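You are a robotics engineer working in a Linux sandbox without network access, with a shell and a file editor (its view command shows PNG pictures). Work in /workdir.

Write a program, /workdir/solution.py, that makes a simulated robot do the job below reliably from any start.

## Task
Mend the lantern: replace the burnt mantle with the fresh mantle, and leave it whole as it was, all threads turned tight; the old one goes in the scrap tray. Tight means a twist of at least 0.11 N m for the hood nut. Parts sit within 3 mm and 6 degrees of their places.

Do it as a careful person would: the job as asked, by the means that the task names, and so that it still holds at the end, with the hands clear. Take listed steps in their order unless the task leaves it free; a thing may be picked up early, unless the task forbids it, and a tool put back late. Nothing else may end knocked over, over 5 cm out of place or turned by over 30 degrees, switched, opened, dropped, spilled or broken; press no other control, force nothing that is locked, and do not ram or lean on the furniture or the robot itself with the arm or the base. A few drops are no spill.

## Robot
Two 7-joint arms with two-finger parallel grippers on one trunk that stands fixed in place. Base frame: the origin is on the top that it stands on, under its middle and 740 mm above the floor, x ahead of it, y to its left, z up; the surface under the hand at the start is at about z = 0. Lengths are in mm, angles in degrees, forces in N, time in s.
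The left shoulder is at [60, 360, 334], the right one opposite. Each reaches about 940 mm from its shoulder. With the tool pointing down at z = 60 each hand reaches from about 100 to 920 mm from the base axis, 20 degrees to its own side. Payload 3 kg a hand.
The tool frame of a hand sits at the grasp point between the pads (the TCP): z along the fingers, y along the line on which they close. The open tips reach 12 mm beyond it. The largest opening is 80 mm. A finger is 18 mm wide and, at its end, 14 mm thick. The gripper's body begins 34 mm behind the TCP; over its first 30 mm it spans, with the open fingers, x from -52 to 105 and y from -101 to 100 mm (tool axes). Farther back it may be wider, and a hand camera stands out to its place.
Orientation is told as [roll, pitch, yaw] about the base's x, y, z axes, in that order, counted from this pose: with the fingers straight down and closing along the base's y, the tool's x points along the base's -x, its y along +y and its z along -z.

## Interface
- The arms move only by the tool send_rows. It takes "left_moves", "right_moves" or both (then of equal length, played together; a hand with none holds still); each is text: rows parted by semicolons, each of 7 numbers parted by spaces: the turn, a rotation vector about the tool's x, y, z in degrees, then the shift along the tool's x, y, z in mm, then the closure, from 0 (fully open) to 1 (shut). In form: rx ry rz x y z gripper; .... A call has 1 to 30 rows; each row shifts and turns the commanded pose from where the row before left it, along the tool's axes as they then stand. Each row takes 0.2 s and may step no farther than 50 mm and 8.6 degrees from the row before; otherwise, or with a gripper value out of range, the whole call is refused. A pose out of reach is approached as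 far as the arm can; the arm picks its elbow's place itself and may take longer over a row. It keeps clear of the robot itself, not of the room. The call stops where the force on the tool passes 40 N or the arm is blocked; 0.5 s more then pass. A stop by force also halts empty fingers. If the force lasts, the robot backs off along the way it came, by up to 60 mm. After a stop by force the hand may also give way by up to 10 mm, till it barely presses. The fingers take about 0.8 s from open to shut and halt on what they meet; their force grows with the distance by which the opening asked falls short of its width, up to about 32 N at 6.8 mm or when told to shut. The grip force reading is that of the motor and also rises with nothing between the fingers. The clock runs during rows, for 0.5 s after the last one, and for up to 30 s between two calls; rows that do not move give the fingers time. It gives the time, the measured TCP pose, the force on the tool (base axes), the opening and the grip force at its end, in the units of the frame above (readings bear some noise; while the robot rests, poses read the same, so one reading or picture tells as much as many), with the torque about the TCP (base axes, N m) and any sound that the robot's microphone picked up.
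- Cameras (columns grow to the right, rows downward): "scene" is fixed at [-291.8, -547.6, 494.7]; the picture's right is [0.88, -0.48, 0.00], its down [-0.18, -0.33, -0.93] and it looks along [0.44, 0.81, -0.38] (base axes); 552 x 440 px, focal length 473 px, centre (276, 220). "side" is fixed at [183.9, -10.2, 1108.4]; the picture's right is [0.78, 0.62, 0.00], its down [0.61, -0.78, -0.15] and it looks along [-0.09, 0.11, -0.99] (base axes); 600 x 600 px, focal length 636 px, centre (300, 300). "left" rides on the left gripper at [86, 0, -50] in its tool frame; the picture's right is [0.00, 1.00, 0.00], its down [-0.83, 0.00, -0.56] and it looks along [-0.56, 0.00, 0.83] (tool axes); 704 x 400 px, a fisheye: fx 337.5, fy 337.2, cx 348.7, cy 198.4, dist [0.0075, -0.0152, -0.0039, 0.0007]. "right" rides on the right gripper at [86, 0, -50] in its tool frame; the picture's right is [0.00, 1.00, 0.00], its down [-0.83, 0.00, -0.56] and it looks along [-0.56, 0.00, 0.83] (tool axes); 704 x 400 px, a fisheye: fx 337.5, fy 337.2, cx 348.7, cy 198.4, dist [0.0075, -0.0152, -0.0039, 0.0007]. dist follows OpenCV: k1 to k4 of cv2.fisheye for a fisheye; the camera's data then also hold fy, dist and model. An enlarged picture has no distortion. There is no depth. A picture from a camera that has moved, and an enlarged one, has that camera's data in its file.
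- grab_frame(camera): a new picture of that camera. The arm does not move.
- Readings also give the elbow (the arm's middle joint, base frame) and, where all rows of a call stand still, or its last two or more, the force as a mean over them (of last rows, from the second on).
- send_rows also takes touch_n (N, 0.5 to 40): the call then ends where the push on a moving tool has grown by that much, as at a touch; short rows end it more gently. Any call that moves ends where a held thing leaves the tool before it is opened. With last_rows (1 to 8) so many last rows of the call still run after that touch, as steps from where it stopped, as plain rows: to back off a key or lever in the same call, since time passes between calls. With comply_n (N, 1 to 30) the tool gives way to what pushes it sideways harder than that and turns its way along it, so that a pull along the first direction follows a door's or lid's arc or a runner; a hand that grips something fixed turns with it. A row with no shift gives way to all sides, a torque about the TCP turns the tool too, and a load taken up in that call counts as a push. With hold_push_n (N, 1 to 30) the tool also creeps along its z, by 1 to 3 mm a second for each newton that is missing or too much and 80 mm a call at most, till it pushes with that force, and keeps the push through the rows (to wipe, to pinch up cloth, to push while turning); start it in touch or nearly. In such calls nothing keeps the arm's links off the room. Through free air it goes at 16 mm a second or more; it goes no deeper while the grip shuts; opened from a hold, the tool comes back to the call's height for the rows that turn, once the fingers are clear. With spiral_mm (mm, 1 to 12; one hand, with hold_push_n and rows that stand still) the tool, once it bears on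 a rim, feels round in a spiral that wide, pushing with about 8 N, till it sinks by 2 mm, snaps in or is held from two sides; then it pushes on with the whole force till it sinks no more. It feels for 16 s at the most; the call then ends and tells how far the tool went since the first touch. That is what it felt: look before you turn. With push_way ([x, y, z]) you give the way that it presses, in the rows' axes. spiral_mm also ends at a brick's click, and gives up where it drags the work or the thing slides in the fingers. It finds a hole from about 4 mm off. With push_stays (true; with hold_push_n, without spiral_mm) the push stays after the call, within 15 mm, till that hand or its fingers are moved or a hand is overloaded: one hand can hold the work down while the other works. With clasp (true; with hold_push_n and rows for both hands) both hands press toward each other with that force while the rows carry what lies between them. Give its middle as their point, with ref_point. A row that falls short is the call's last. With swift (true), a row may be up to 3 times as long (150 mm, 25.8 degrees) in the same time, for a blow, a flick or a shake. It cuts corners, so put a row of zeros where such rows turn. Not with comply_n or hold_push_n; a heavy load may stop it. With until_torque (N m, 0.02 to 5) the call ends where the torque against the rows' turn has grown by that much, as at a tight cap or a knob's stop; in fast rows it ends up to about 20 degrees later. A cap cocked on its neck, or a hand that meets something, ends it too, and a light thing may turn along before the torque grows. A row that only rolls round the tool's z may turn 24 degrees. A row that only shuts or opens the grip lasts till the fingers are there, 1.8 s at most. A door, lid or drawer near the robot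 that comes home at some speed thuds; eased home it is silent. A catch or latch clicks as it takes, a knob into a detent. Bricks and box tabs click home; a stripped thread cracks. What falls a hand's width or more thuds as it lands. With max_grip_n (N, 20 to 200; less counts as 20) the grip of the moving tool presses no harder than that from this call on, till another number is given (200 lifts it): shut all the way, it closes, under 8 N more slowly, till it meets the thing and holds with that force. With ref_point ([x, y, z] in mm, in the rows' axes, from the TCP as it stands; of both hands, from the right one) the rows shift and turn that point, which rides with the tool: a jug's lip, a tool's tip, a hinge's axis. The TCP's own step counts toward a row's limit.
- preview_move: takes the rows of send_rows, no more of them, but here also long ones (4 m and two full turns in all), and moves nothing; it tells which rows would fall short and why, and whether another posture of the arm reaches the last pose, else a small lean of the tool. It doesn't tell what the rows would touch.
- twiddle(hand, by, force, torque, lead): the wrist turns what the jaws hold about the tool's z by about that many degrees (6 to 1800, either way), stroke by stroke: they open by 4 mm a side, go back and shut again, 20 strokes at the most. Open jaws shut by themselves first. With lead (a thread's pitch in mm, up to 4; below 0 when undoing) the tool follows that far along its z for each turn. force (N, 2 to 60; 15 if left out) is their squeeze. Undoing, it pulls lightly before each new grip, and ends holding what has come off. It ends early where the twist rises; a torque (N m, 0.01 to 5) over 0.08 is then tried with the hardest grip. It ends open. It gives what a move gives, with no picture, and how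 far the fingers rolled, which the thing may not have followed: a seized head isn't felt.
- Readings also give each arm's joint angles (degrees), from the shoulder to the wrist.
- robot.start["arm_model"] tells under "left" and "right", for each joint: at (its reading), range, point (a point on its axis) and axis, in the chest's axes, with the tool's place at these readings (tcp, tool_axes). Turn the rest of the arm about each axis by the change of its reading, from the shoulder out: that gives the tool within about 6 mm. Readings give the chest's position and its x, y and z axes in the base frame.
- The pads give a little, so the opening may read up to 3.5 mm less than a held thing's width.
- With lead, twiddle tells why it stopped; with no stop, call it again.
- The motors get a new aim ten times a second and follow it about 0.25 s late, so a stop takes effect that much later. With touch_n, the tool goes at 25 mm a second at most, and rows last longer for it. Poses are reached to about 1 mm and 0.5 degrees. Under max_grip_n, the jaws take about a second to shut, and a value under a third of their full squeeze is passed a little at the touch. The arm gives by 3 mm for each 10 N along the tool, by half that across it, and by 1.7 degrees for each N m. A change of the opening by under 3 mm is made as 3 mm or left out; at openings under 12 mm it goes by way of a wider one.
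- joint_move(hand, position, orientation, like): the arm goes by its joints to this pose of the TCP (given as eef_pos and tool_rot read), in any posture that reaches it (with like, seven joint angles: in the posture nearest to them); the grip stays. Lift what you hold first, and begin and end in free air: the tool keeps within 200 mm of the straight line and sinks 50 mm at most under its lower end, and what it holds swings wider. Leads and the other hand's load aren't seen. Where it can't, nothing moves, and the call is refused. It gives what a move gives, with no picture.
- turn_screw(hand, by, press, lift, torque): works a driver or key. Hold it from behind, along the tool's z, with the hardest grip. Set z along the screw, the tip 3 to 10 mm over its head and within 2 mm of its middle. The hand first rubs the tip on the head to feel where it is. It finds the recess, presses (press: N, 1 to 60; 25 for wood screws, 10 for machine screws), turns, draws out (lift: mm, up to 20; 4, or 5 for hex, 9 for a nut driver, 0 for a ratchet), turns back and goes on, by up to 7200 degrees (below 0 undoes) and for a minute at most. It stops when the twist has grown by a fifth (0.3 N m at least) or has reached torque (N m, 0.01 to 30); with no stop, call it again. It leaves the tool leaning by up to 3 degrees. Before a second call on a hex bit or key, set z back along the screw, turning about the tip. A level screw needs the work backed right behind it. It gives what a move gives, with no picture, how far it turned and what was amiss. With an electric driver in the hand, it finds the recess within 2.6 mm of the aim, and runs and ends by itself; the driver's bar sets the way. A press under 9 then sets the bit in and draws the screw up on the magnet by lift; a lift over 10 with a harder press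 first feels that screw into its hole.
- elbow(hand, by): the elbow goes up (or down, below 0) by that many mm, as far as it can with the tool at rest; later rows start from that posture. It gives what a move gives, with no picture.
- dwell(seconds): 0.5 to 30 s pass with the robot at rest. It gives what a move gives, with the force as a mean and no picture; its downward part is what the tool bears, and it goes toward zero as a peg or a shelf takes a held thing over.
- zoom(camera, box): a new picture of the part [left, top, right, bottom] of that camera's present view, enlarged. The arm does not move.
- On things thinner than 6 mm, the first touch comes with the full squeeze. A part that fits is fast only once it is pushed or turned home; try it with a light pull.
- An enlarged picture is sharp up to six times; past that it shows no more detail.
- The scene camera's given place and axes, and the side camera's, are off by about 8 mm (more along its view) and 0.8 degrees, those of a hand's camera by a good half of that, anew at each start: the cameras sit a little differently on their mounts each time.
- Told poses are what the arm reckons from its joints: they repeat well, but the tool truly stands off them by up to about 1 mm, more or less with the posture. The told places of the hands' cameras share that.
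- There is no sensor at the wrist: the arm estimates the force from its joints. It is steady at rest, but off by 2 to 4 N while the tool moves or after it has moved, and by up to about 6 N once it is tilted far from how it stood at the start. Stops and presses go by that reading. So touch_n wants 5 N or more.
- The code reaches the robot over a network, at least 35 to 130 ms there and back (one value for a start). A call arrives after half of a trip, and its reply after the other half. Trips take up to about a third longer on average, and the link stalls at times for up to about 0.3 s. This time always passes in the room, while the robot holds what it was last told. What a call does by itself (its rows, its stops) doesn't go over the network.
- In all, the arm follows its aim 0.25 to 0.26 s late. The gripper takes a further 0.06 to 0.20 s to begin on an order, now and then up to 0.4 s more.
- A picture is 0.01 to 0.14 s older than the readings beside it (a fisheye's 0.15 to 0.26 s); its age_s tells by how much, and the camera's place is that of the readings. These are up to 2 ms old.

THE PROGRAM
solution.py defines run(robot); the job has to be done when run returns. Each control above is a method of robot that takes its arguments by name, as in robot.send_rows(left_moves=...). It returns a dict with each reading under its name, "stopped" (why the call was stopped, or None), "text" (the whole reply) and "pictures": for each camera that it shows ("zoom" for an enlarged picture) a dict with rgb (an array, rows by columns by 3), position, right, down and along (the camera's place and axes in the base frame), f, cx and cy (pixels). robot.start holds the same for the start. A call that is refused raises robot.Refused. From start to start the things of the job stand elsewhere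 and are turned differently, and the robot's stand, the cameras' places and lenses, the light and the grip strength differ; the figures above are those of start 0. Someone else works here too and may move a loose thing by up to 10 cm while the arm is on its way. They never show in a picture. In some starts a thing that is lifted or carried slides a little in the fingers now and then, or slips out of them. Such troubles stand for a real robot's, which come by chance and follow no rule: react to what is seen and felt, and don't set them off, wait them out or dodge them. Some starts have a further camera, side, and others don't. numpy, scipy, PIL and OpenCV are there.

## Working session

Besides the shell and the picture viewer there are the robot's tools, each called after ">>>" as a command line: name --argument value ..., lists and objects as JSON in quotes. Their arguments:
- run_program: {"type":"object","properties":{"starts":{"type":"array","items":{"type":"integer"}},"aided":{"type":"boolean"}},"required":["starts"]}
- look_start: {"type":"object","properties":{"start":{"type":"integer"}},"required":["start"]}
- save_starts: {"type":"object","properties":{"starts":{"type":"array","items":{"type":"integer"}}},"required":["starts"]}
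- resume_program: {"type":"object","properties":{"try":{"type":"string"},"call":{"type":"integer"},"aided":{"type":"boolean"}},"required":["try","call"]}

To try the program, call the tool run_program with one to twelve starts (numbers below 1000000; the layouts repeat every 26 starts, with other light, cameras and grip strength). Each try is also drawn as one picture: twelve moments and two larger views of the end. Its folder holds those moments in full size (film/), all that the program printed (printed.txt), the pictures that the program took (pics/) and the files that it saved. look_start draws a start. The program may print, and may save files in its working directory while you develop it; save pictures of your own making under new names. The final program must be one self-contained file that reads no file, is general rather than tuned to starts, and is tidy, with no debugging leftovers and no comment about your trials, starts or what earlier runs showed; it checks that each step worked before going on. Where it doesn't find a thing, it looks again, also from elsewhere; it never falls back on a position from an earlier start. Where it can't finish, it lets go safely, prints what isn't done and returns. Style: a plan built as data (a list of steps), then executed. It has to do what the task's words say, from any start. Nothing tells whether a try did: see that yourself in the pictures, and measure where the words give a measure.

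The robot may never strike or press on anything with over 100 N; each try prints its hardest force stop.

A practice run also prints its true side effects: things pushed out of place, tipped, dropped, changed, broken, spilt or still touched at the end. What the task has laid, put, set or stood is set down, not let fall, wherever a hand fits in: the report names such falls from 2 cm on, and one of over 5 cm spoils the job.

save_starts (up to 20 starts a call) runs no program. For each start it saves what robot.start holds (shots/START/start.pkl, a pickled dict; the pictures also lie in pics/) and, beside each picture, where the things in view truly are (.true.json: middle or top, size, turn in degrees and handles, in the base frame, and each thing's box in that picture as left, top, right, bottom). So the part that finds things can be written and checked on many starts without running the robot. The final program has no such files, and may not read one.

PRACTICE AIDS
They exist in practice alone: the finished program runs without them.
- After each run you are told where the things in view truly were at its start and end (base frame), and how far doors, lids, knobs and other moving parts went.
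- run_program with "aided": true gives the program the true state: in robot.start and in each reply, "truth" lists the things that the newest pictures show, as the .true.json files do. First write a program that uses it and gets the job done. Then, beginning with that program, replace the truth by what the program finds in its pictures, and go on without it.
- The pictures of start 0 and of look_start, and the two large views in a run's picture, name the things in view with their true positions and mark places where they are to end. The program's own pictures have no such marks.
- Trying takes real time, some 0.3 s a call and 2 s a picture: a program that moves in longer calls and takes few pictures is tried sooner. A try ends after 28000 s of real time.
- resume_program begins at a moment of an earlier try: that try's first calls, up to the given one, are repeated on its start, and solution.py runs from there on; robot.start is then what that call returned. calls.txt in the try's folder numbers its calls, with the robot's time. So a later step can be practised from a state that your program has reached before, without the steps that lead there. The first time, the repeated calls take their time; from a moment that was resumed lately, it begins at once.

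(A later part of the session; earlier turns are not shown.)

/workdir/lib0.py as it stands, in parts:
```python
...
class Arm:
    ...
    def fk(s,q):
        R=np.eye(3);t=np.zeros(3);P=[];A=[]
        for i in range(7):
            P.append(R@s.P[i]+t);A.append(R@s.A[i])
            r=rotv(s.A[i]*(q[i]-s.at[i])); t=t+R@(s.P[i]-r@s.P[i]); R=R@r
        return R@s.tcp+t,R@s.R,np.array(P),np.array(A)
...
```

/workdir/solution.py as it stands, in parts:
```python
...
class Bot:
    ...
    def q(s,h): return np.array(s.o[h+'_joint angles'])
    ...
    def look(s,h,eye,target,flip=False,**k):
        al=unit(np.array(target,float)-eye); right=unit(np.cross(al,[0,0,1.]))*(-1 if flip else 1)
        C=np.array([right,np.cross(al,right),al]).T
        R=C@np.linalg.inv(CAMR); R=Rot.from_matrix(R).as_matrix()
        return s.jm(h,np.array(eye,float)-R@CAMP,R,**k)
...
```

```bash
cd /workdir; cut -c1-200 runs/017_start1/printed.txt
```

```text
line[190.0, 50.0, 227.0] t=584.6 p=[190.6, 50.1, 227.1] r=[0.4, 0.2, -120.7] F=[1.1, 0.5, -2.1] M=[-0.21, 0.07, 0.17] w=40.9 g=0.0 q=[61.1, -11.2, 11.6, 148.2, 2.7, 42.7, -168.9] None ['stops so far: 
jaw            t=585.6 p=[190.4, 50.4, 227.1] r=[0.4, 0.2, -120.7] F=[0.1, 2.0, -2.4] M=[-0.14, 0.01, 0.21] w=24.0 g=33.2 q=[61.1, -11.2, 11.6, 148.2, 2.6, 42.7, -168.8] None ['stops so far: 2, the ha
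spin t 588.0 p [190.1, 49.8, 226.6] yaw 59.4 q7 5.9 F [-1.7, 0.3, -0.9] w 24.0 32.9 []
   TRUTH [('hood nut', [191.0, 50.0, 217.0], 174.0, 0), ('lantern base', [209.0, 51.0, 113.0], -89.0, 0)]
line[190.0, 50.0, 227.0] t=592.1 p=[190.3, 50.1, 227.3] r=[0.6, 0.3, -120.6] F=[2.2, -0.9, -0.3] M=[-0.17, 0.04, 0.22] w=40.0 g=0.1 q=[60.7, -11.3, 12.0, 148.3, 2.5, 42.6, -168.7] None ['stops so far:
jaw            t=593.3 p=[190.1, 50.4, 227.2] r=[0.6, 0.3, -120.6] F=[1.4, 0.2, -0.5] M=[-0.18, 0.02, 0.23] w=23.8 g=33.2 q=[60.7, -11.2, 12.1, 148.2, 2.5, 42.6, -168.7] None ['stops so far: 2, the ha
turn t 601.2 p [190.3, 50.8, 226.5] yaw -144.3 q7 -145.8 F [-0.7, -0.7, 12.9] w 23.8 32.7 []
   MZ 0.138 [0.14, 0.2, 0.1, 0.22, 0.01, 0.28, -0.07, 0.22]
   TRUTH [('hood nut', [190.0, 50.0, 216.0], 148.0, 0), ('lantern base', [209.0, 51.0, 113.0], -89.0, 0)]
turn t 609.0 p [190.3, 50.6, 226.2] yaw -168.6 q7 -122.1 F [-0.9, 0.3, 12.0] w 23.8 32.9 []
   MZ 0.190 [0.16, 0.25, 0.05, 0.24, 0.19, 0.27, 0.29, 0.07]
   TRUTH [('hood nut', [190.0, 50.0, 216.0], 122.0, 0), ('lantern base', [209.0, 51.0, 113.0], -89.0, 0)]
turn t 616.9 p [190.5, 50.6, 225.6] yaw 167.6 q7 -99.0 F [-2.6, -2.1, 13.0] w 23.7 32.9 []
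   MZ 0.046 [0.15, -0.13, 0.18, -0.06, 0.04, 0.04, 0.08, 0.07]
   TRUTH [('hood nut', [190.0, 50.0, 216.0], 97.0, 0), ('lantern base', [209.0, 51.0, 113.0], -89.0, 0)]
turn t 624.8 p [190.4, 50.6, 224.8] yaw 143.8 q7 -75.6 F [0.0, -1.2, 12.3] w 23.6 32.9 []
   MZ 0.160 [0.05, 0.03, 0.21, 0.21, 0.18, -0.02, 0.3, 0.32]
   TRUTH [('hood nut', [190.0, 50.0, 216.0], 71.0, 0), ('lantern base', [209.0, 51.0, 113.0], -89.0, 0)]
turn t 632.6 p [190.4, 50.5, 224.6] yaw 119.8 q7 -52.1 F [-0.1, 0.1, 11.4] w 23.6 32.7 []
   MZ 0.115 [0.24, 0.08, 0.06, 0.02, 0.1, 0.03, 0.18, 0.21]
   TRUTH [('hood nut', [190.0, 50.0, 216.0], 46.0, 0), ('lantern base', [209.0, 51.0, 113.0], -89.0, 0)]
turn t 640.5 p [190.4, 50.5, 224.3] yaw 95.7 q7 -28.9 F [-0.4, -1.2, 14.2] w 23.8 32.7 []
   MZ 0.238 [0.18, 0.35, 0.23, 0.1, 0.15, 0.4, 0.24, 0.25]
   TRUTH [('hood nut', [190.0, 50.0, 216.0], 27.0, 0), ('lantern base', [209.0, 50.0, 113.0], -89.0, 0)]
turn t 648.3 p [190.3, 50.6, 224.1] yaw 71.6 q7 -5.4 F [-0.9, -1.9, 11.0] w 23.8 33.4 []
   MZ 0.184 [0.19, 0.16, 0.24, 0.09, 0.36, 0.16, 0.21, 0.06]
   TRUTH [('hood nut', [190.0, 50.0, 216.0], 3.0, 0), ('lantern base', [209.0, 51.0, 113.0], -89.0, 0)]
turn t 656.3 p [190.0, 50.6, 223.9] yaw 47.9 q7 17.6 F [-0.2, 0.3, 11.7] w 23.8 33.1 []
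   MZ 0.275 [0.23, 0.22, 0.24, 0.31, 0.33, 0.22, 0.27, 0.38]
   TRUTH [('hood nut', [190.0, 50.0, 216.0], -21.0, 0), ('lantern base', [209.0, 51.0, 113.0], -89.0, 0)]
turn t 664.2 p [190.0, 50.7, 223.8] yaw 24.1 q7 40.6 F [-2.1, 0.4, 12.2] w 23.8 33.4 []
   MZ 0.316 [0.37, 0.36, 0.31, 0.4, 0.31, 0.38, 0.13, 0.27]
   TRUTH [('hood nut', [190.0, 50.0, 216.0], -44.0, 0), ('lantern base', [209.0, 51.0, 113.0], -89.0, 0)]
turn t 672.0 p [190.1, 50.7, 223.7] yaw 0.4 q7 63.4 F [0.0, -0.8, 11.7] w 23.8 33.4 []
   MZ 0.341 [0.25, 0.25, 0.31, 0.2, 0.27, 0.42, 0.56, 0.47]
   TRUTH [('hood nut', [190.0, 50.0, 216.0], -66.0, 0), ('lantern base', [209.0, 51.0, 113.0], -89.0, 0)]
turn t 680.2 p [191.4, 50.4, 223.5] yaw -24.1 q7 86.4 F [1.9, -6.4, 14.7] w 23.6 33.0 []
   MZ 0.324 [0.41, 0.34, 0.33, 0.3, 0.16, 0.27, 0.22, 0.56]
   TRUTH [('hood nut', [190.0, 50.0, 216.0], -70.0, 0), ('lantern base', [209.0, 51.0, 113.0], -89.0, 0)]
line[190.0, 50.0, 227.0] t=686.3 p=[190.2, 49.9, 227.6] r=[0.3, 0.3, -124.4] F=[2.6, -0.3, -0.7] M=[-0.08, 0.27, 0.07] w=39.6 g=0.0 q=[59.0, -11.4, 13.7, 148.3, 3.4, 42.7, -165.6] None ['stops so far:
jaw            t=687.5 p=[190.0, 50.1, 227.4] r=[0.4, 0.2, -124.4] F=[1.8, 1.0, -0.5] M=[-0.08, 0.25, 0.13] w=24.0 g=32.9 q=[59.0, -11.3, 13.7, 148.2, 3.3, 42.7, -165.5] None ['stops so far: 2, the ha
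turn t 695.2 p [190.7, 51.0, 224.2] yaw -147.9 q7 -142.8 F [-1.1, 0.4, 10.5] w 23.6 33.2 []
   MZ 0.236 [0.17, 0.21, 0.15, 0.18, 0.28, 0.36, 0.1, 0.44]
   TRUTH [('hood nut', [190.0, 50.0, 216.0], -71.0, 0), ('lantern base', [209.0, 51.0, 113.0], -89.0, 0)]
turn t 703.1 p [190.6, 50.8, 223.8] yaw -172.0 q7 -118.9 F [-0.7, -0.4, 12.0] w 24.1 33.1 []
   MZ 0.475 [0.46, 0.42, 0.66, 0.4, 0.57, 0.5, 0.36, 0.43]
   TRUTH [('hood nut', [190.0, 50.0, 216.0], -80.0, 0), ('lantern base', [209.0, 51.0, 113.0], -89.0, 0)]
turn t 711.1 p [190.7, 50.7, 223.8] yaw 164.3 q7 -95.5 F [3.7, 1.3, 10.4] w 23.8 33.2 []
   MZ 0.389 [0.51, 0.2, 0.13, 0.2, 0.24, 0.66, 0.64, 0.53]
   TRUTH [('hood nut', [190.0, 50.0, 216.0], -85.0, 0), ('lantern base', [209.0, 51.0, 113.0], -89.0, 0)]
turn t 718.9 p [191.1, 50.1, 223.6] yaw 140.1 q7 -72.1 F [3.3, -1.3, 13.1] w 23.6 32.6 []
   MZ 0.289 [0.44, 0.33, 0.3, 0.25, 0.23, 0.31, 0.17, 0.28]
   TRUTH [('hood nut', [190.0, 50.0, 216.0], -86.0, 0), ('lantern base', [209.0, 51.0, 113.0], -89.0, 0)]
turn t 726.8 p [189.8, 52.2, 223.4] yaw 116.1 q7 -48.4 F [-1.6, 0.7, 11.8] w 24.0 32.8 []
   MZ 0.422 [0.24, 0.64, 0.71, 0.38, 0.42, 0.29, 0.33, 0.37]
   TRUTH [('hood nut', [190.0, 50.0, 216.0], -88.0, 0), ('lantern base', [209.0, 51.0, 113.0], -90.0, 0)]
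turn t 734.9 p [191.5, 52.3, 223.4] yaw 92.3 q7 -25.6 F [2.0, 1.7, 12.1] w 24.1 32.9 []
   MZ 0.297 [0.13, 0.15, 0.3, 0.41, 0.54, 0.03, 0.41, 0.41]
   TRUTH [('hood nut', [192.0, 49.0, 216.0], -91.0, 0), ('lantern base', [211.0, 49.0, 113.0], -91.0, 0)]
turn t 743.1 p [192.6, 53.3, 223.6] yaw 68.4 q7 -2.0 F [4.8, 4.6, 12.9] w 23.7 33.2 []
   MZ 0.434 [0.43, 0.53, 0.46, 0.28, 0.2, 0.52, 0.58, 0.47]
   TRUTH [('hood nut', [191.0, 49.0, 216.0], -93.0, 0), ('lantern base', [211.0, 49.0, 113.0], -91.0, 0)]
turn t 751.0 p [192.7, 50.6, 224.0] yaw 43.8 q7 21.0 F [5.4, -0.7, 12.7] w 23.7 33.4 []
   MZ 0.370 [0.52, 0.35, 0.49, 0.37, 0.45, 0.49, 0.2, 0.09]
   TRUTH [('hood nut', [191.0, 48.0, 216.0], -95.0, 1), ('lantern base', [211.0, 47.0, 113.0], -92.0, 1)]
turn t 758.9 p [191.3, 49.4, 224.2] yaw 20.1 q7 44.0 F [2.7, -6.1, 10.7] w 24.1 33.3 []
   MZ 0.386 [0.43, 0.48, 0.45, 0.35, 0.39, 0.41, 0.24, 0.34]
   TRUTH [('hood nut', [187.0, 47.0, 216.0], -102.0, 1), ('lantern base', [205.0, 44.0, 113.0], -98.0, 1)]
turn t 766.7 p [191.2, 48.8, 224.9] yaw -3.9 q7 66.9 F [1.5, -6.2, 10.3] w 23.6 33.1 []
   MZ 0.260 [0.24, 0.29, 0.35, 0.18, 0.14, 0.39, 0.18, 0.31]
   TRUTH [('hood nut', [183.0, 49.0, 217.0], -107.0, 2), ('lantern base', [199.0, 43.0, 114.0], -102.0, 2)]
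turn t 774.6 p [191.1, 48.7, 226.3] yaw -28.0 q7 89.4 F [3.6, -8.9, 13.8] w 22.3 32.8 []
   MZ 0.336 [0.39, 0.41, 0.24, 0.42, 0.44, 0.3, 0.26, 0.23]
   TRUTH [('hood nut', [180.0, 54.0, 219.0], -114.0, 4), ('lantern base', [194.0, 43.0, 115.0], -108.0, 4)]
   TRUTH [('hood nut', [173.0, 53.0, 216.0], -120.0, 0), ('lantern base', [190.0, 45.0, 113.0], -114.0, 0)]
```

```bash
cd /workdir; python3 - <<'E'
import pickle,numpy as np
np.set_printoptions(precision=2,suppress=True,linewidth=150)
for s in (0,5):
    d=pickle.load(open(f'shots/{s}/start.pkl','rb'))
    print(list(d))
    m=d['arm_model']['right']
    for k,v in m.items(): print(k,np.array(v) if not isinstance(v,str) else v)
    P=np.array(m['point']);A=np.array(m['axis'])
    print(np.linalg.norm(np.diff(np.r_[P,[m['tcp']]],axis=0),axis=1), d['right_elbow'],d['chest position'],d['right_eef_pos'])
    print({k:v for k,v in d['pictures']['right'].items() if k!='rgb'})
from lib0 import *
a=Arm(d,'right'); print(a.fk(np.zeros(7)))
for s in range(26):
    d=pickle.load(open(f'shots/{s}/start.pkl','rb')); print(s,d['chest position'],d['left_eef_pos'],d['left_joint angles'],d['right_eef_pos'],d['right_joint angles'])
E
```

```text
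['stopped', 'text', 'time', 'left_eef_pos', 'left_tool_rot', 'left_force', 'left_moment', 'left_grip_width', 'left_finger_force', 'left_joint angles', 'left_elbow', 'right_eef_pos', 'right_tool_rot', 'right_force', 'right_moment', 'right_grip_width', 'right_finger_force', 'right_joint angles', 'right_elbow', 'chest position', 'chest axes', 'pictures', 'arm_model']
at [ 33.26  -4.26   4.64 107.86   0.35  76.37  37.89]
range [[-164.  164.]
 [ -99.   99.]
 [-164.  164.]
 [   6.  174.]
 [-164.  164.]
 [ -33.  179.]
 [-209.  119.]]
point [[  60.  -360.     0. ]
 [  60.  -360.     0. ]
 [  40.4 -372.9  315.2]
 [ 105.3 -322.3  321.3]
 [ 415.2  -81.3  311.1]
 [ 415.2  -81.3  311.1]
 [ 484.8  -27.3  204.1]]
axis [[ 0.    0.    1.  ]
 [-0.55  0.84  0.  ]
 [-0.06 -0.04  1.  ]
 [-0.61  0.79 -0.01]
 [ 0.77  0.6  -0.24]
 [-0.61  0.79 -0.  ]
 [ 0.    0.   -1.  ]]
slides [False False False False False False False]
tcp [484.8 -27.3 104.1]
tool_axes [[-1.  0. -0.]
 [ 0.  1.  0.]
 [ 0.  0. -1.]]
[  0.   316.07  82.52 392.71   0.   138.6  100.  ] [105.0, -322.2, 655.0] [0.1, -0.1, 333.8] [484.8, -27.3, 438.2]
{'position': array([398.7, -28.3, 488.8]), 'right': array([0., 1., 0.]), 'down': array([ 0.83, -0.  ,  0.56]), 'along': array([ 0.56, -0.  , -0.83]), 'f': 337.5, 'cx': 348.7, 'cy': 198.4, 'fy': 337.2, 'dist': array([ 0.01, -0.02, -0.  ,  0.  ]), 'model': 'fisheye', 'age_s': 0.194}
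['stopped', 'text', 'time', 'left_eef_pos', 'left_tool_rot', 'left_force', 'left_moment', 'left_grip_width', 'left_finger_force', 'left_joint angles', 'left_elbow', 'right_eef_pos', 'right_tool_rot', 'right_force', 'right_moment', 'right_grip_width', 'right_finger_force', 'right_joint angles', 'right_elbow', 'chest position', 'chest axes', 'pictures', 'arm_model']
at [-22.23 -44.7   -3.05 145.93  -2.2   78.72 -23.97]
range [[-164.  164.]
 [ -99.   99.]
 [-164.  164.]
 [   6.  174.]
 [-164.  164.]
 [ -33.  179.]
 [-209.  119.]]
point [[  60.  -360.     0. ]
 [  60.  -360.     0. ]
 [-145.7 -275.9  224.7]
 [ -93.2 -302.1  282.6]
 [ 264.3 -464.6  288.4]
 [ 264.3 -464.6  288.4]
 [ 344.8 -500.4  181.4]]
axis [[ 0.    0.    1.  ]
 [ 0.38  0.93  0.  ]
 [-0.65  0.27  0.71]
 [ 0.41  0.91  0.04]
 [ 0.9  -0.4  -0.2 ]
 [ 0.41  0.91 -0.  ]
 [ 0.   -0.   -1.  ]]
slides [False False False False False False False]
tcp [ 344.8 -500.4   81.4]
tool_axes [[-1.  0. -0.]
 [ 0.  1. -0.]
 [ 0. -0. -1.]]
[  0.   316.03  82.43 392.74   0.   138.6  100.  ] [-92.9, -302.1, 616.9] [-0.0, -0.0, 333.9] [344.9, -500.6, 415.3]
{'position': array([ 258.4, -501.3,  465.9]), 'right': array([-0.,  1.,  0.]), 'down': array([0.83, 0.  , 0.56]), 'along': array([ 0.56,  0.  , -0.83]), 'f': 337.5, 'cx': 348.7, 'cy': 198.4, 'fy': 337.2, 'dist': array([ 0.01, -0.02, -0.  ,  0.  ]), 'model': 'fisheye', 'age_s': 0.219}
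(array([ -27.97, -359.91, 1240.95]), array([[ 1.,  0.,  0.],
       [-0.,  1.,  0.],
       [-0., -0.,  1.]]), array([[  60.  , -360.  ,  333.9 ],
       [  60.  , -360.  ,  333.9 ],
       [  60.09, -359.96,  649.93],
       [ 142.53, -359.97,  649.93],
       [  60.08, -359.98, 1033.92],
       [  60.08, -359.98, 1033.92],
       [ -27.99, -359.94, 1140.95]]), array([[ 0.,  0.,  1.],
       [-0.,  1.,  0.],
       [ 0.,  0.,  1.],
       [ 0.,  1., -0.],
       [ 0.,  0.,  1.],
       [ 0.,  1., -0.],
       [ 0.,  0.,  1.]]))
0 [0.1, -0.1, 333.8] [477.0, 352.0, 423.5] [2.3, -25.8, -1.0, 131.4, -0.5, 74.4, 1.4] [484.8, -27.3, 438.2] [33.3, -4.3, 4.6, 107.9, 0.3, 76.4, 37.9]
1 [-0.1, -0.2, 333.9] [447.7, 352.3, 432.1] [4.6, -31.2, -2.8, 134.4, -1.5, 76.8, 2.6] [524.1, -96.5, 426.6] [24.2, -5.3, 5.1, 110.7, 0.5, 74.5, 29.2]
2 [-0.1, -0.1, 333.8] [383.7, 517.6, 390.1] [-27.5, -35.9, 1.3, 144.1, 0.8, 71.9, -26.8] [485.2, 1.5, 429.1] [35.3, -0.9, 5.0, 105.2, 0.1, 75.6, 40.4]
3 [-0.3, 0.1, 334.1] [442.1, 333.7, 474.3] [6.2, -31.9, -1.7, 128.8, -1.1, 82.9, 5.0] [407.0, -51.2, 452.6] [29.6, -17.7, 10.5, 119.6, 3.3, 78.0, 38.9]
4 [0.1, -0.0, 333.9] [377.1, 573.1, 445.2] [-29.8, -32.3, -3.3, 133.3, -1.8, 78.9, -32.2] [484.0, 37.6, 407.2] [38.5, 3.5, 4.8, 103.1, -0.3, 73.5, 43.4]
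5 [-0.0, -0.0, 333.9] [483.6, -35.6, 401.7] [38.4, 3.3, 4.8, 104.0, -0.3, 72.7, 43.2] [344.9, -500.6, 415.3] [-22.2, -44.7, -3.1, 145.9, -2.2, 78.7, -24.0]
6 [-0.2, 0.1, 334.0] [484.6, -21.2, 486.6] [37.4, 1.8, 4.6, 93.6, -0.1, 84.6, 42.0] [413.8, -451.2, 405.2] [-12.2, -35.1, -1.9, 141.3, -1.1, 73.9, -13.5]
7 [-0.1, -0.0, 333.9] [344.3, 438.8, 486.2] [-6.8, -47.7, -5.5, 137.0, -4.1, 90.5, -10.7] [530.1, 23.9, 470.4] [35.1, 8.6, 4.6, 87.3, -0.7, 84.2, 39.8]
8 [0.2, -0.0, 333.9] [408.0, -44.4, 450.3] [41.2, -5.5, 7.6, 107.4, 0.8, 77.9, 48.6] [461.2, -509.2, 435.1] [-18.4, -23.9, -1.7, 128.0, -0.7, 75.9, -19.8]
9 [-0.1, 0.1, 334.0] [483.7, -41.0, 442.4] [32.5, 3.8, 11.3, 97.6, -0.7, 78.7, 44.0] [347.4, -411.3, 469.5] [-3.6, -48.7, -4.2, 140.1, -3.2, 88.5, -6.3]
10 [0.1, -0.1, 334.0] [482.9, -47.9, 418.1] [39.6, 4.5, 4.6, 100.1, -0.4, 75.3, 44.3] [344.7, -500.6, 389.0] [-23.3, -44.5, -2.4, 149.6, -1.8, 74.9, -24.5]
11 [-0.1, 0.0, 334.0] [467.6, 371.6, 455.5] [1.1, -27.5, -2.2, 128.1, -1.0, 79.4, -0.7] [644.1, -105.0, 459.4] [18.9, 14.7, 5.6, 80.5, -1.4, 84.9, 24.4]
12 [0.1, -0.0, 333.9] [583.6, 232.0, 461.2] [8.7, -4.3, 4.8, 104.5, 0.4, 79.8, 13.4] [451.9, -360.1, 389.2] [1.8, -29.8, -1.6, 139.6, -0.9, 70.2, 0.8]
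13 [0.0, 0.2, 334.1] [533.6, 302.1, 454.5] [2.1, -15.3, 4.2, 117.3, 1.2, 78.0, 5.9] [476.4, -90.2, 460.3] [25.4, -11.9, 6.8, 112.9, 1.5, 79.0, 31.7]
14 [0.1, 0.1, 333.9] [483.5, 175.3, 479.6] [14.3, -18.0, 7.8, 116.0, 2.5, 81.8, 21.5] [694.3, -360.0, 389.9] [0.1, 13.6, -0.1, 92.2, 0.0, 74.2, 0.0]
15 [-0.2, -0.1, 334.0] [529.0, 38.3, 394.2] [27.7, 1.5, 6.8, 107.4, -0.2, 71.1, 34.6] [392.6, -284.7, 408.2] [5.7, -40.1, 5.6, 144.0, 3.7, 76.0, 9.1]
16 [0.0, 0.0, 333.8] [393.6, 436.9, 458.0] [-8.4, -39.5, -3.4, 136.5, -2.2, 83.0, -10.7] [551.5, 16.0, 387.9] [33.2, 10.7, 4.6, 96.4, -0.9, 72.9, 38.0]
17 [0.2, 0.1, 333.9] [420.0, 304.5, 399.6] [4.5, -35.3, 3.5, 142.2, 2.1, 73.1, 6.8] [661.3, -166.9, 384.5] [13.6, 13.1, 4.7, 93.6, -1.1, 73.2, 18.5]
18 [0.1, -0.0, 333.9] [389.9, 491.1, 410.3] [-14.0, -37.5, -6.2, 142.0, -3.9, 75.4, -18.0] [484.1, 30.7, 383.9] [37.6, 3.2, 5.2, 106.9, -0.3, 70.0, 42.9]
19 [-0.1, 0.1, 334.0] [369.9, 561.9, 486.8] [-28.9, -33.8, -3.1, 128.4, -1.7, 85.5, -31.3] [483.1, 47.1, 395.6] [39.4, 4.7, 4.7, 103.3, -0.4, 72.0, 44.1]
20 [-0.1, 0.0, 334.1] [477.1, -88.6, 415.3] [41.2, 9.2, 6.4, 94.5, -1.0, 76.3, 47.8] [338.7, -518.3, 386.2] [-26.2, -43.9, -2.7, 149.7, -2.0, 74.1, -27.7]
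21 [-0.2, -0.1, 333.9] [322.5, 478.7, 487.5] [-16.5, -48.9, -4.8, 137.5, -3.7, 91.2, -19.8] [485.3, 6.3, 447.4] [36.1, -0.4, 4.7, 102.0, 0.0, 78.4, 40.7]
22 [0.1, 0.0, 333.8] [481.5, -60.3, 407.5] [40.5, 6.1, 4.7, 99.7, -0.5, 74.2, 45.3] [460.0, -483.9, 392.0] [-15.3, -24.8, -1.6, 135.2, -0.7, 69.7, -16.5]
23 [0.1, -0.3, 334.0] [551.4, -21.5, 396.8] [31.8, 11.3, 6.7, 94.5, -1.4, 74.4, 38.7] [412.8, -477.3, 406.5] [-15.6, -34.0, -2.3, 140.3, -1.3, 73.6, -17.3]
24 [-0.0, 0.1, 334.1] [440.6, 543.5, 390.7] [-23.1, -24.2, -2.4, 134.8, -1.0, 69.4, -24.9] [476.9, 86.6, 382.1] [41.7, 9.3, 5.6, 99.2, -0.8, 71.5, 47.5]
25 [-0.2, 0.3, 334.2] [406.0, -58.5, 474.8] [45.3, -3.4, 5.0, 101.5, 0.2, 82.0, 50.1] [456.8, -479.9, 442.1] [-14.1, -26.3, -2.2, 129.2, -1.0, 77.2, -15.9]
```

```bash
mkdir -p /workdir/src && cd /workdir/src && cat > a_base.py <<'E'
"""Mend the lantern: swap the burnt mantle for the fresh one and rebuild the lantern.

PLAN, at the end of the file, lists the steps. Everything is found with the hand cameras, by
matching the outlines of the known shapes. Arm and grasp are chosen by simulating the moves
against what was seen. Lengths are in mm and angles in degrees, in the base frame.
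"""
from dataclasses import dataclass
from itertools import product

import cv2
import numpy as np
from scipy import ndimage, optimize
from scipy.spatial.transform import Rotation


class Setback(Exception):
    """A step did not work out; it may be tried again after a new look."""


# ---------------------------------------------------------------------------- geometry

UP = np.array([0.0, 0.0, 1.0])
FINGERS_DOWN = np.diag([-1.0, 1.0, -1.0])


def norm(v):
    return np.linalg.norm(v, axis=-1)


def unit(v):
    return v / np.maximum(norm(v), 1e-9)[..., None]


def turn(vector):
    """Rotation matrices of rotation vectors."""
    return Rotation.from_rotvec(vector, degrees=True).as_matrix()


def turn_vector(matrix):
    return Rotation.from_matrix(matrix).as_rotvec(degrees=True)


def apply(matrix, vector):
    return np.einsum("...ij,...j->...i", matrix, vector)


def inverse(matrix):
    return np.swapaxes(matrix, -1, -2)


def compass(heading):
    """Level unit vectors that point along these headings."""
    angle = np.radians(heading)
    return np.stack([np.cos(angle), np.sin(angle), 0 * angle], -1)


def heading_of(vector):
    return np.degrees(np.arctan2(vector[..., 1], vector[..., 0]))


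def tool_frame(heading, tilt):
    """Tool axes with the camera's side facing `heading` and the fingers leaning that way by `tilt`."""
    about_z = turn(np.multiply.outer(np.asarray(heading) - 180.0, UP))
    return about_z @ turn(np.multiply.outer(tilt, [0.0, 1.0, 0.0])) @ FINGERS_DOWN


def facing(frame):
    """The heading of tool axes."""
    return heading_of(frame[..., 1]) + 90


def grid(*axes):
    """All combinations of the values, one to a row."""
    return np.array(list(product(*axes)), float)


E
cat > b_arm.py <<'E'
# ---------------------------------------------------------------------------- the arms

SIDES = {"left": 1, "right": -1}
REST = np.array([-35.0, -40, 0, 135, 0, 85, -35])    # a posture high up and off to the side
HAND_BOXES = [((-19, 19), (-101, 101), (-60, -34)),   # x, y and z spans in the tool frame
              ((-31, 31), (-100, 100), (-140, -58)),
              ((-54, -31), (-30, 30), (-75, -39)),
              ((28, 80), (-22, 22), (-95, -66)),
              ((72, 110), (-22, 22), (-78, -44))]


def box_points(boxes, spacing):
    """Points on the faces of boxes."""
    found = []
    for spans in boxes:
        points = grid(*[np.linspace(a, b, int(np.ceil((b - a) / spacing)) + 1) for a, b in spans])
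        found.append(points[np.isclose(points[:, :, None], spans).any((1, 2))])
    return np.concatenate(found)


HAND_POINTS = box_points(HAND_BOXES, 28)


def finger_points(opening):
    inner = opening / 2
    one = box_points([((-9, 9), (inner, inner + 14), (-6, 12)), ((-10, 10), (inner, inner + 24), (-34, -16))], 12)
    return np.concatenate([one, one * [1, -1, 1]])


class Arm:
    """Kinematics of one arm for many postures at once, with its links as balls."""

    def __init__(self, start, name):
        model, chest = start["arm_model"][name], np.array(start["chest position"])
        self.name = name
        self.zero = np.array(model["at"], float)
        self.low, self.high = np.array(model["range"], float).T
        self.points = np.array(model["point"]) + chest
        self.axes = unit(np.array(model["axis"], float))
        self.tcp = np.array(model["tcp"]) + chest
        self.frame = Rotation.from_matrix(np.array(model["tool_axes"]).T).as_matrix()
        self.base = self.points[0] * [1, 1, 0]
        _, shoulder, upper, elbow, wrist, _, flange = self.points
        a = self.axes
        forearm = unit(a[4] * np.dot(a[4], wrist - elbow))
        balls = [(1, shoulder + s * a[1], 62) for s in (-70, 0, 70)]
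        balls += [(2, shoulder + s * (upper - shoulder), 62) for s in (0.35, 0.6, 0.85)]
        balls += [(3, elbow + s * a[3], 60) for s in (-50, 50)]
        balls += [(4, wrist - s * forearm, 60) for s in (330, 270, 210)]
        balls += [(4, wrist - s * forearm + 70 * a[5], 42) for s in (160, 110, 60)]
        balls += [(4, wrist + s * a[5], 54) for s in (0, 70)]
        balls += [(5, flange - s * self.frame[:, 2], 52) for s in (50, 95, 135)]
        self.ball_link, self.ball_centre, self.ball_size = (np.array(column) for column in zip(*balls))

    def links(self, postures):
        """How each link is turned and shifted from where the model has it."""
        spin, shift = np.eye(3), np.zeros(3)
        spins, shifts = [], []
        for point, axis, angle in zip(self.points, self.axes, (postures - self.zero).T):
            step = turn(np.outer(angle, axis))
            shift = shift + apply(spin, point - step @ point)
            spin = spin @ step
            spins.append(spin)
            shifts.append(shift)
        return np.stack(spins, 1), np.stack(shifts, 1)

    def tool(self, postures):
        spins, shifts = self.links(postures)
        return spins[:, 6] @ self.tcp + shifts[:, 6], spins[:, 6] @ self.frame

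    def balls(self, postures):
        spins, shifts = self.links(postures)
        return apply(spins[:, self.ball_link], self.ball_centre) + shifts[:, self.ball_link]

    def follow(self, postures, places, frames, rounds=5):
        """Least joint motion to the tool poses; gives the postures and which of them got there."""
        for _ in range(rounds):
            spins, shifts = self.links(postures)
            tcp = spins[:, 6] @ self.tcp + shifts[:, 6]
            miss = np.c_[(places - tcp) / 300, np.radians(turn_vector(frames @ inverse(spins[:, 6] @ self.frame)))]
            axes = apply(spins, self.axes)
            arms = tcp[:, None] - apply(spins, self.points) - shifts
            jacobian = np.concatenate([np.cross(axes, arms) / 300, axes], 2)
            step = apply(jacobian, np.linalg.solve(inverse(jacobian) @ jacobian + 1e-3 * np.eye(6), miss[..., None])[..., 0])
            step /= np.maximum(1, np.abs(step).max(1) / 0.4)[:, None]
            postures = np.clip(postures + np.degrees(step), self.low, self.high)
        return postures, norm(miss) < 0.004

    def reach(self, places, frames):
        """Several postures for each tool pose; gives them and the pose that each belongs to."""
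        seeds = grid(range(len(places)), (-50, -20, 0, 20, 50), (-130, 40))
        index = seeds[:, 0].astype(int)
        postures = np.tile([0.0, -10, 0, 125, 0, 60, 0], (len(seeds), 1))
        postures[:, 0] = heading_of(places[index] - self.base) * self.axes[0, 2] - seeds[:, 1]
        postures[:, 2], postures[:, 6] = seeds[:, 1], seeds[:, 2]
        postures, there = self.follow(postures, places[index], frames[index], 24)
        return postures[there], index[there]

    def slack(self, postures):
        """Degrees left to the nearest joint limit; a stretched elbow counts as a limit."""
        to_limit = np.minimum(postures - self.low, self.high - postures).min(1)
        return np.minimum(to_limit, postures[:, 3] - 38)


E
cat > ../e.py <<'E'
def run(robot):
    st=robot.start; arms={h:Arm(st,h) for h in SIDES}; o=st
    def go(h,q):
        nonlocal o
        p,R=arms[h].tool(q[None])
        rpy=Rotation.from_matrix(R[0]@FINGERS_DOWN).as_euler('xyz',degrees=True)
        try:
            o=robot.joint_move(hand=h,position=p[0].tolist(),orientation=rpy.tolist(),like=q.tolist())
        except robot.Refused as e: print('refused',e); return
        print(h,o['time'],o[h+'_eef_pos'],o[h+'_joint angles'],np.round(q),o['stopped'])
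    def to(h,p,hd,t):
        a=arms[h]; q,i=a.reach(np.array([p],float),tool_frame(np.array([hd]),np.array([t])))
        if not len(q): print('no ik',p,hd,t); return
        k=np.argmax(np.minimum(a.slack(q),25)-0.1*np.abs(q[:,2])-0.05*np.abs(q-o[h+'_joint angles']).max(1)); go(h,q[k])
    T={}
    def grab(h):
        r=robot.grab_frame(camera=h)
        for t in r['truth']: T[t['name']]=t
    first='left' if abs(st['left_eef_pos'][1])<abs(st['right_eef_pos'][1]) else 'right'
    second='right' if first=='left' else 'left'
    go(second,REST)
    for h in (first,second):
        s=SIDES[h]
        for p,hd,t in (((230,-50*s,440),180,30),((400,40*s,440),180,20),((380,340*s,440),180,25)):
            to(h,p,hd,t); grab(h)
        if h==first: go(h,REST)
    import json; json.dump(T,open('truth.json','w'))
E
cd ..; cat src/a_base.py src/b_arm.py e.py > solution.py; cat runs/012_start1/pics/139_zoom.json
```

```text
{"position": [211.0, 324.2, 187.3], "right": [0.8155, 0.5789, -0.0025], "down": [0.5682, -0.8013, -0.1873], "along": [-0.1104, 0.1513, -0.9823], "f": 1401.9, "cx": 360.0, "cy": -178.0, "age_s": 0.18}
```

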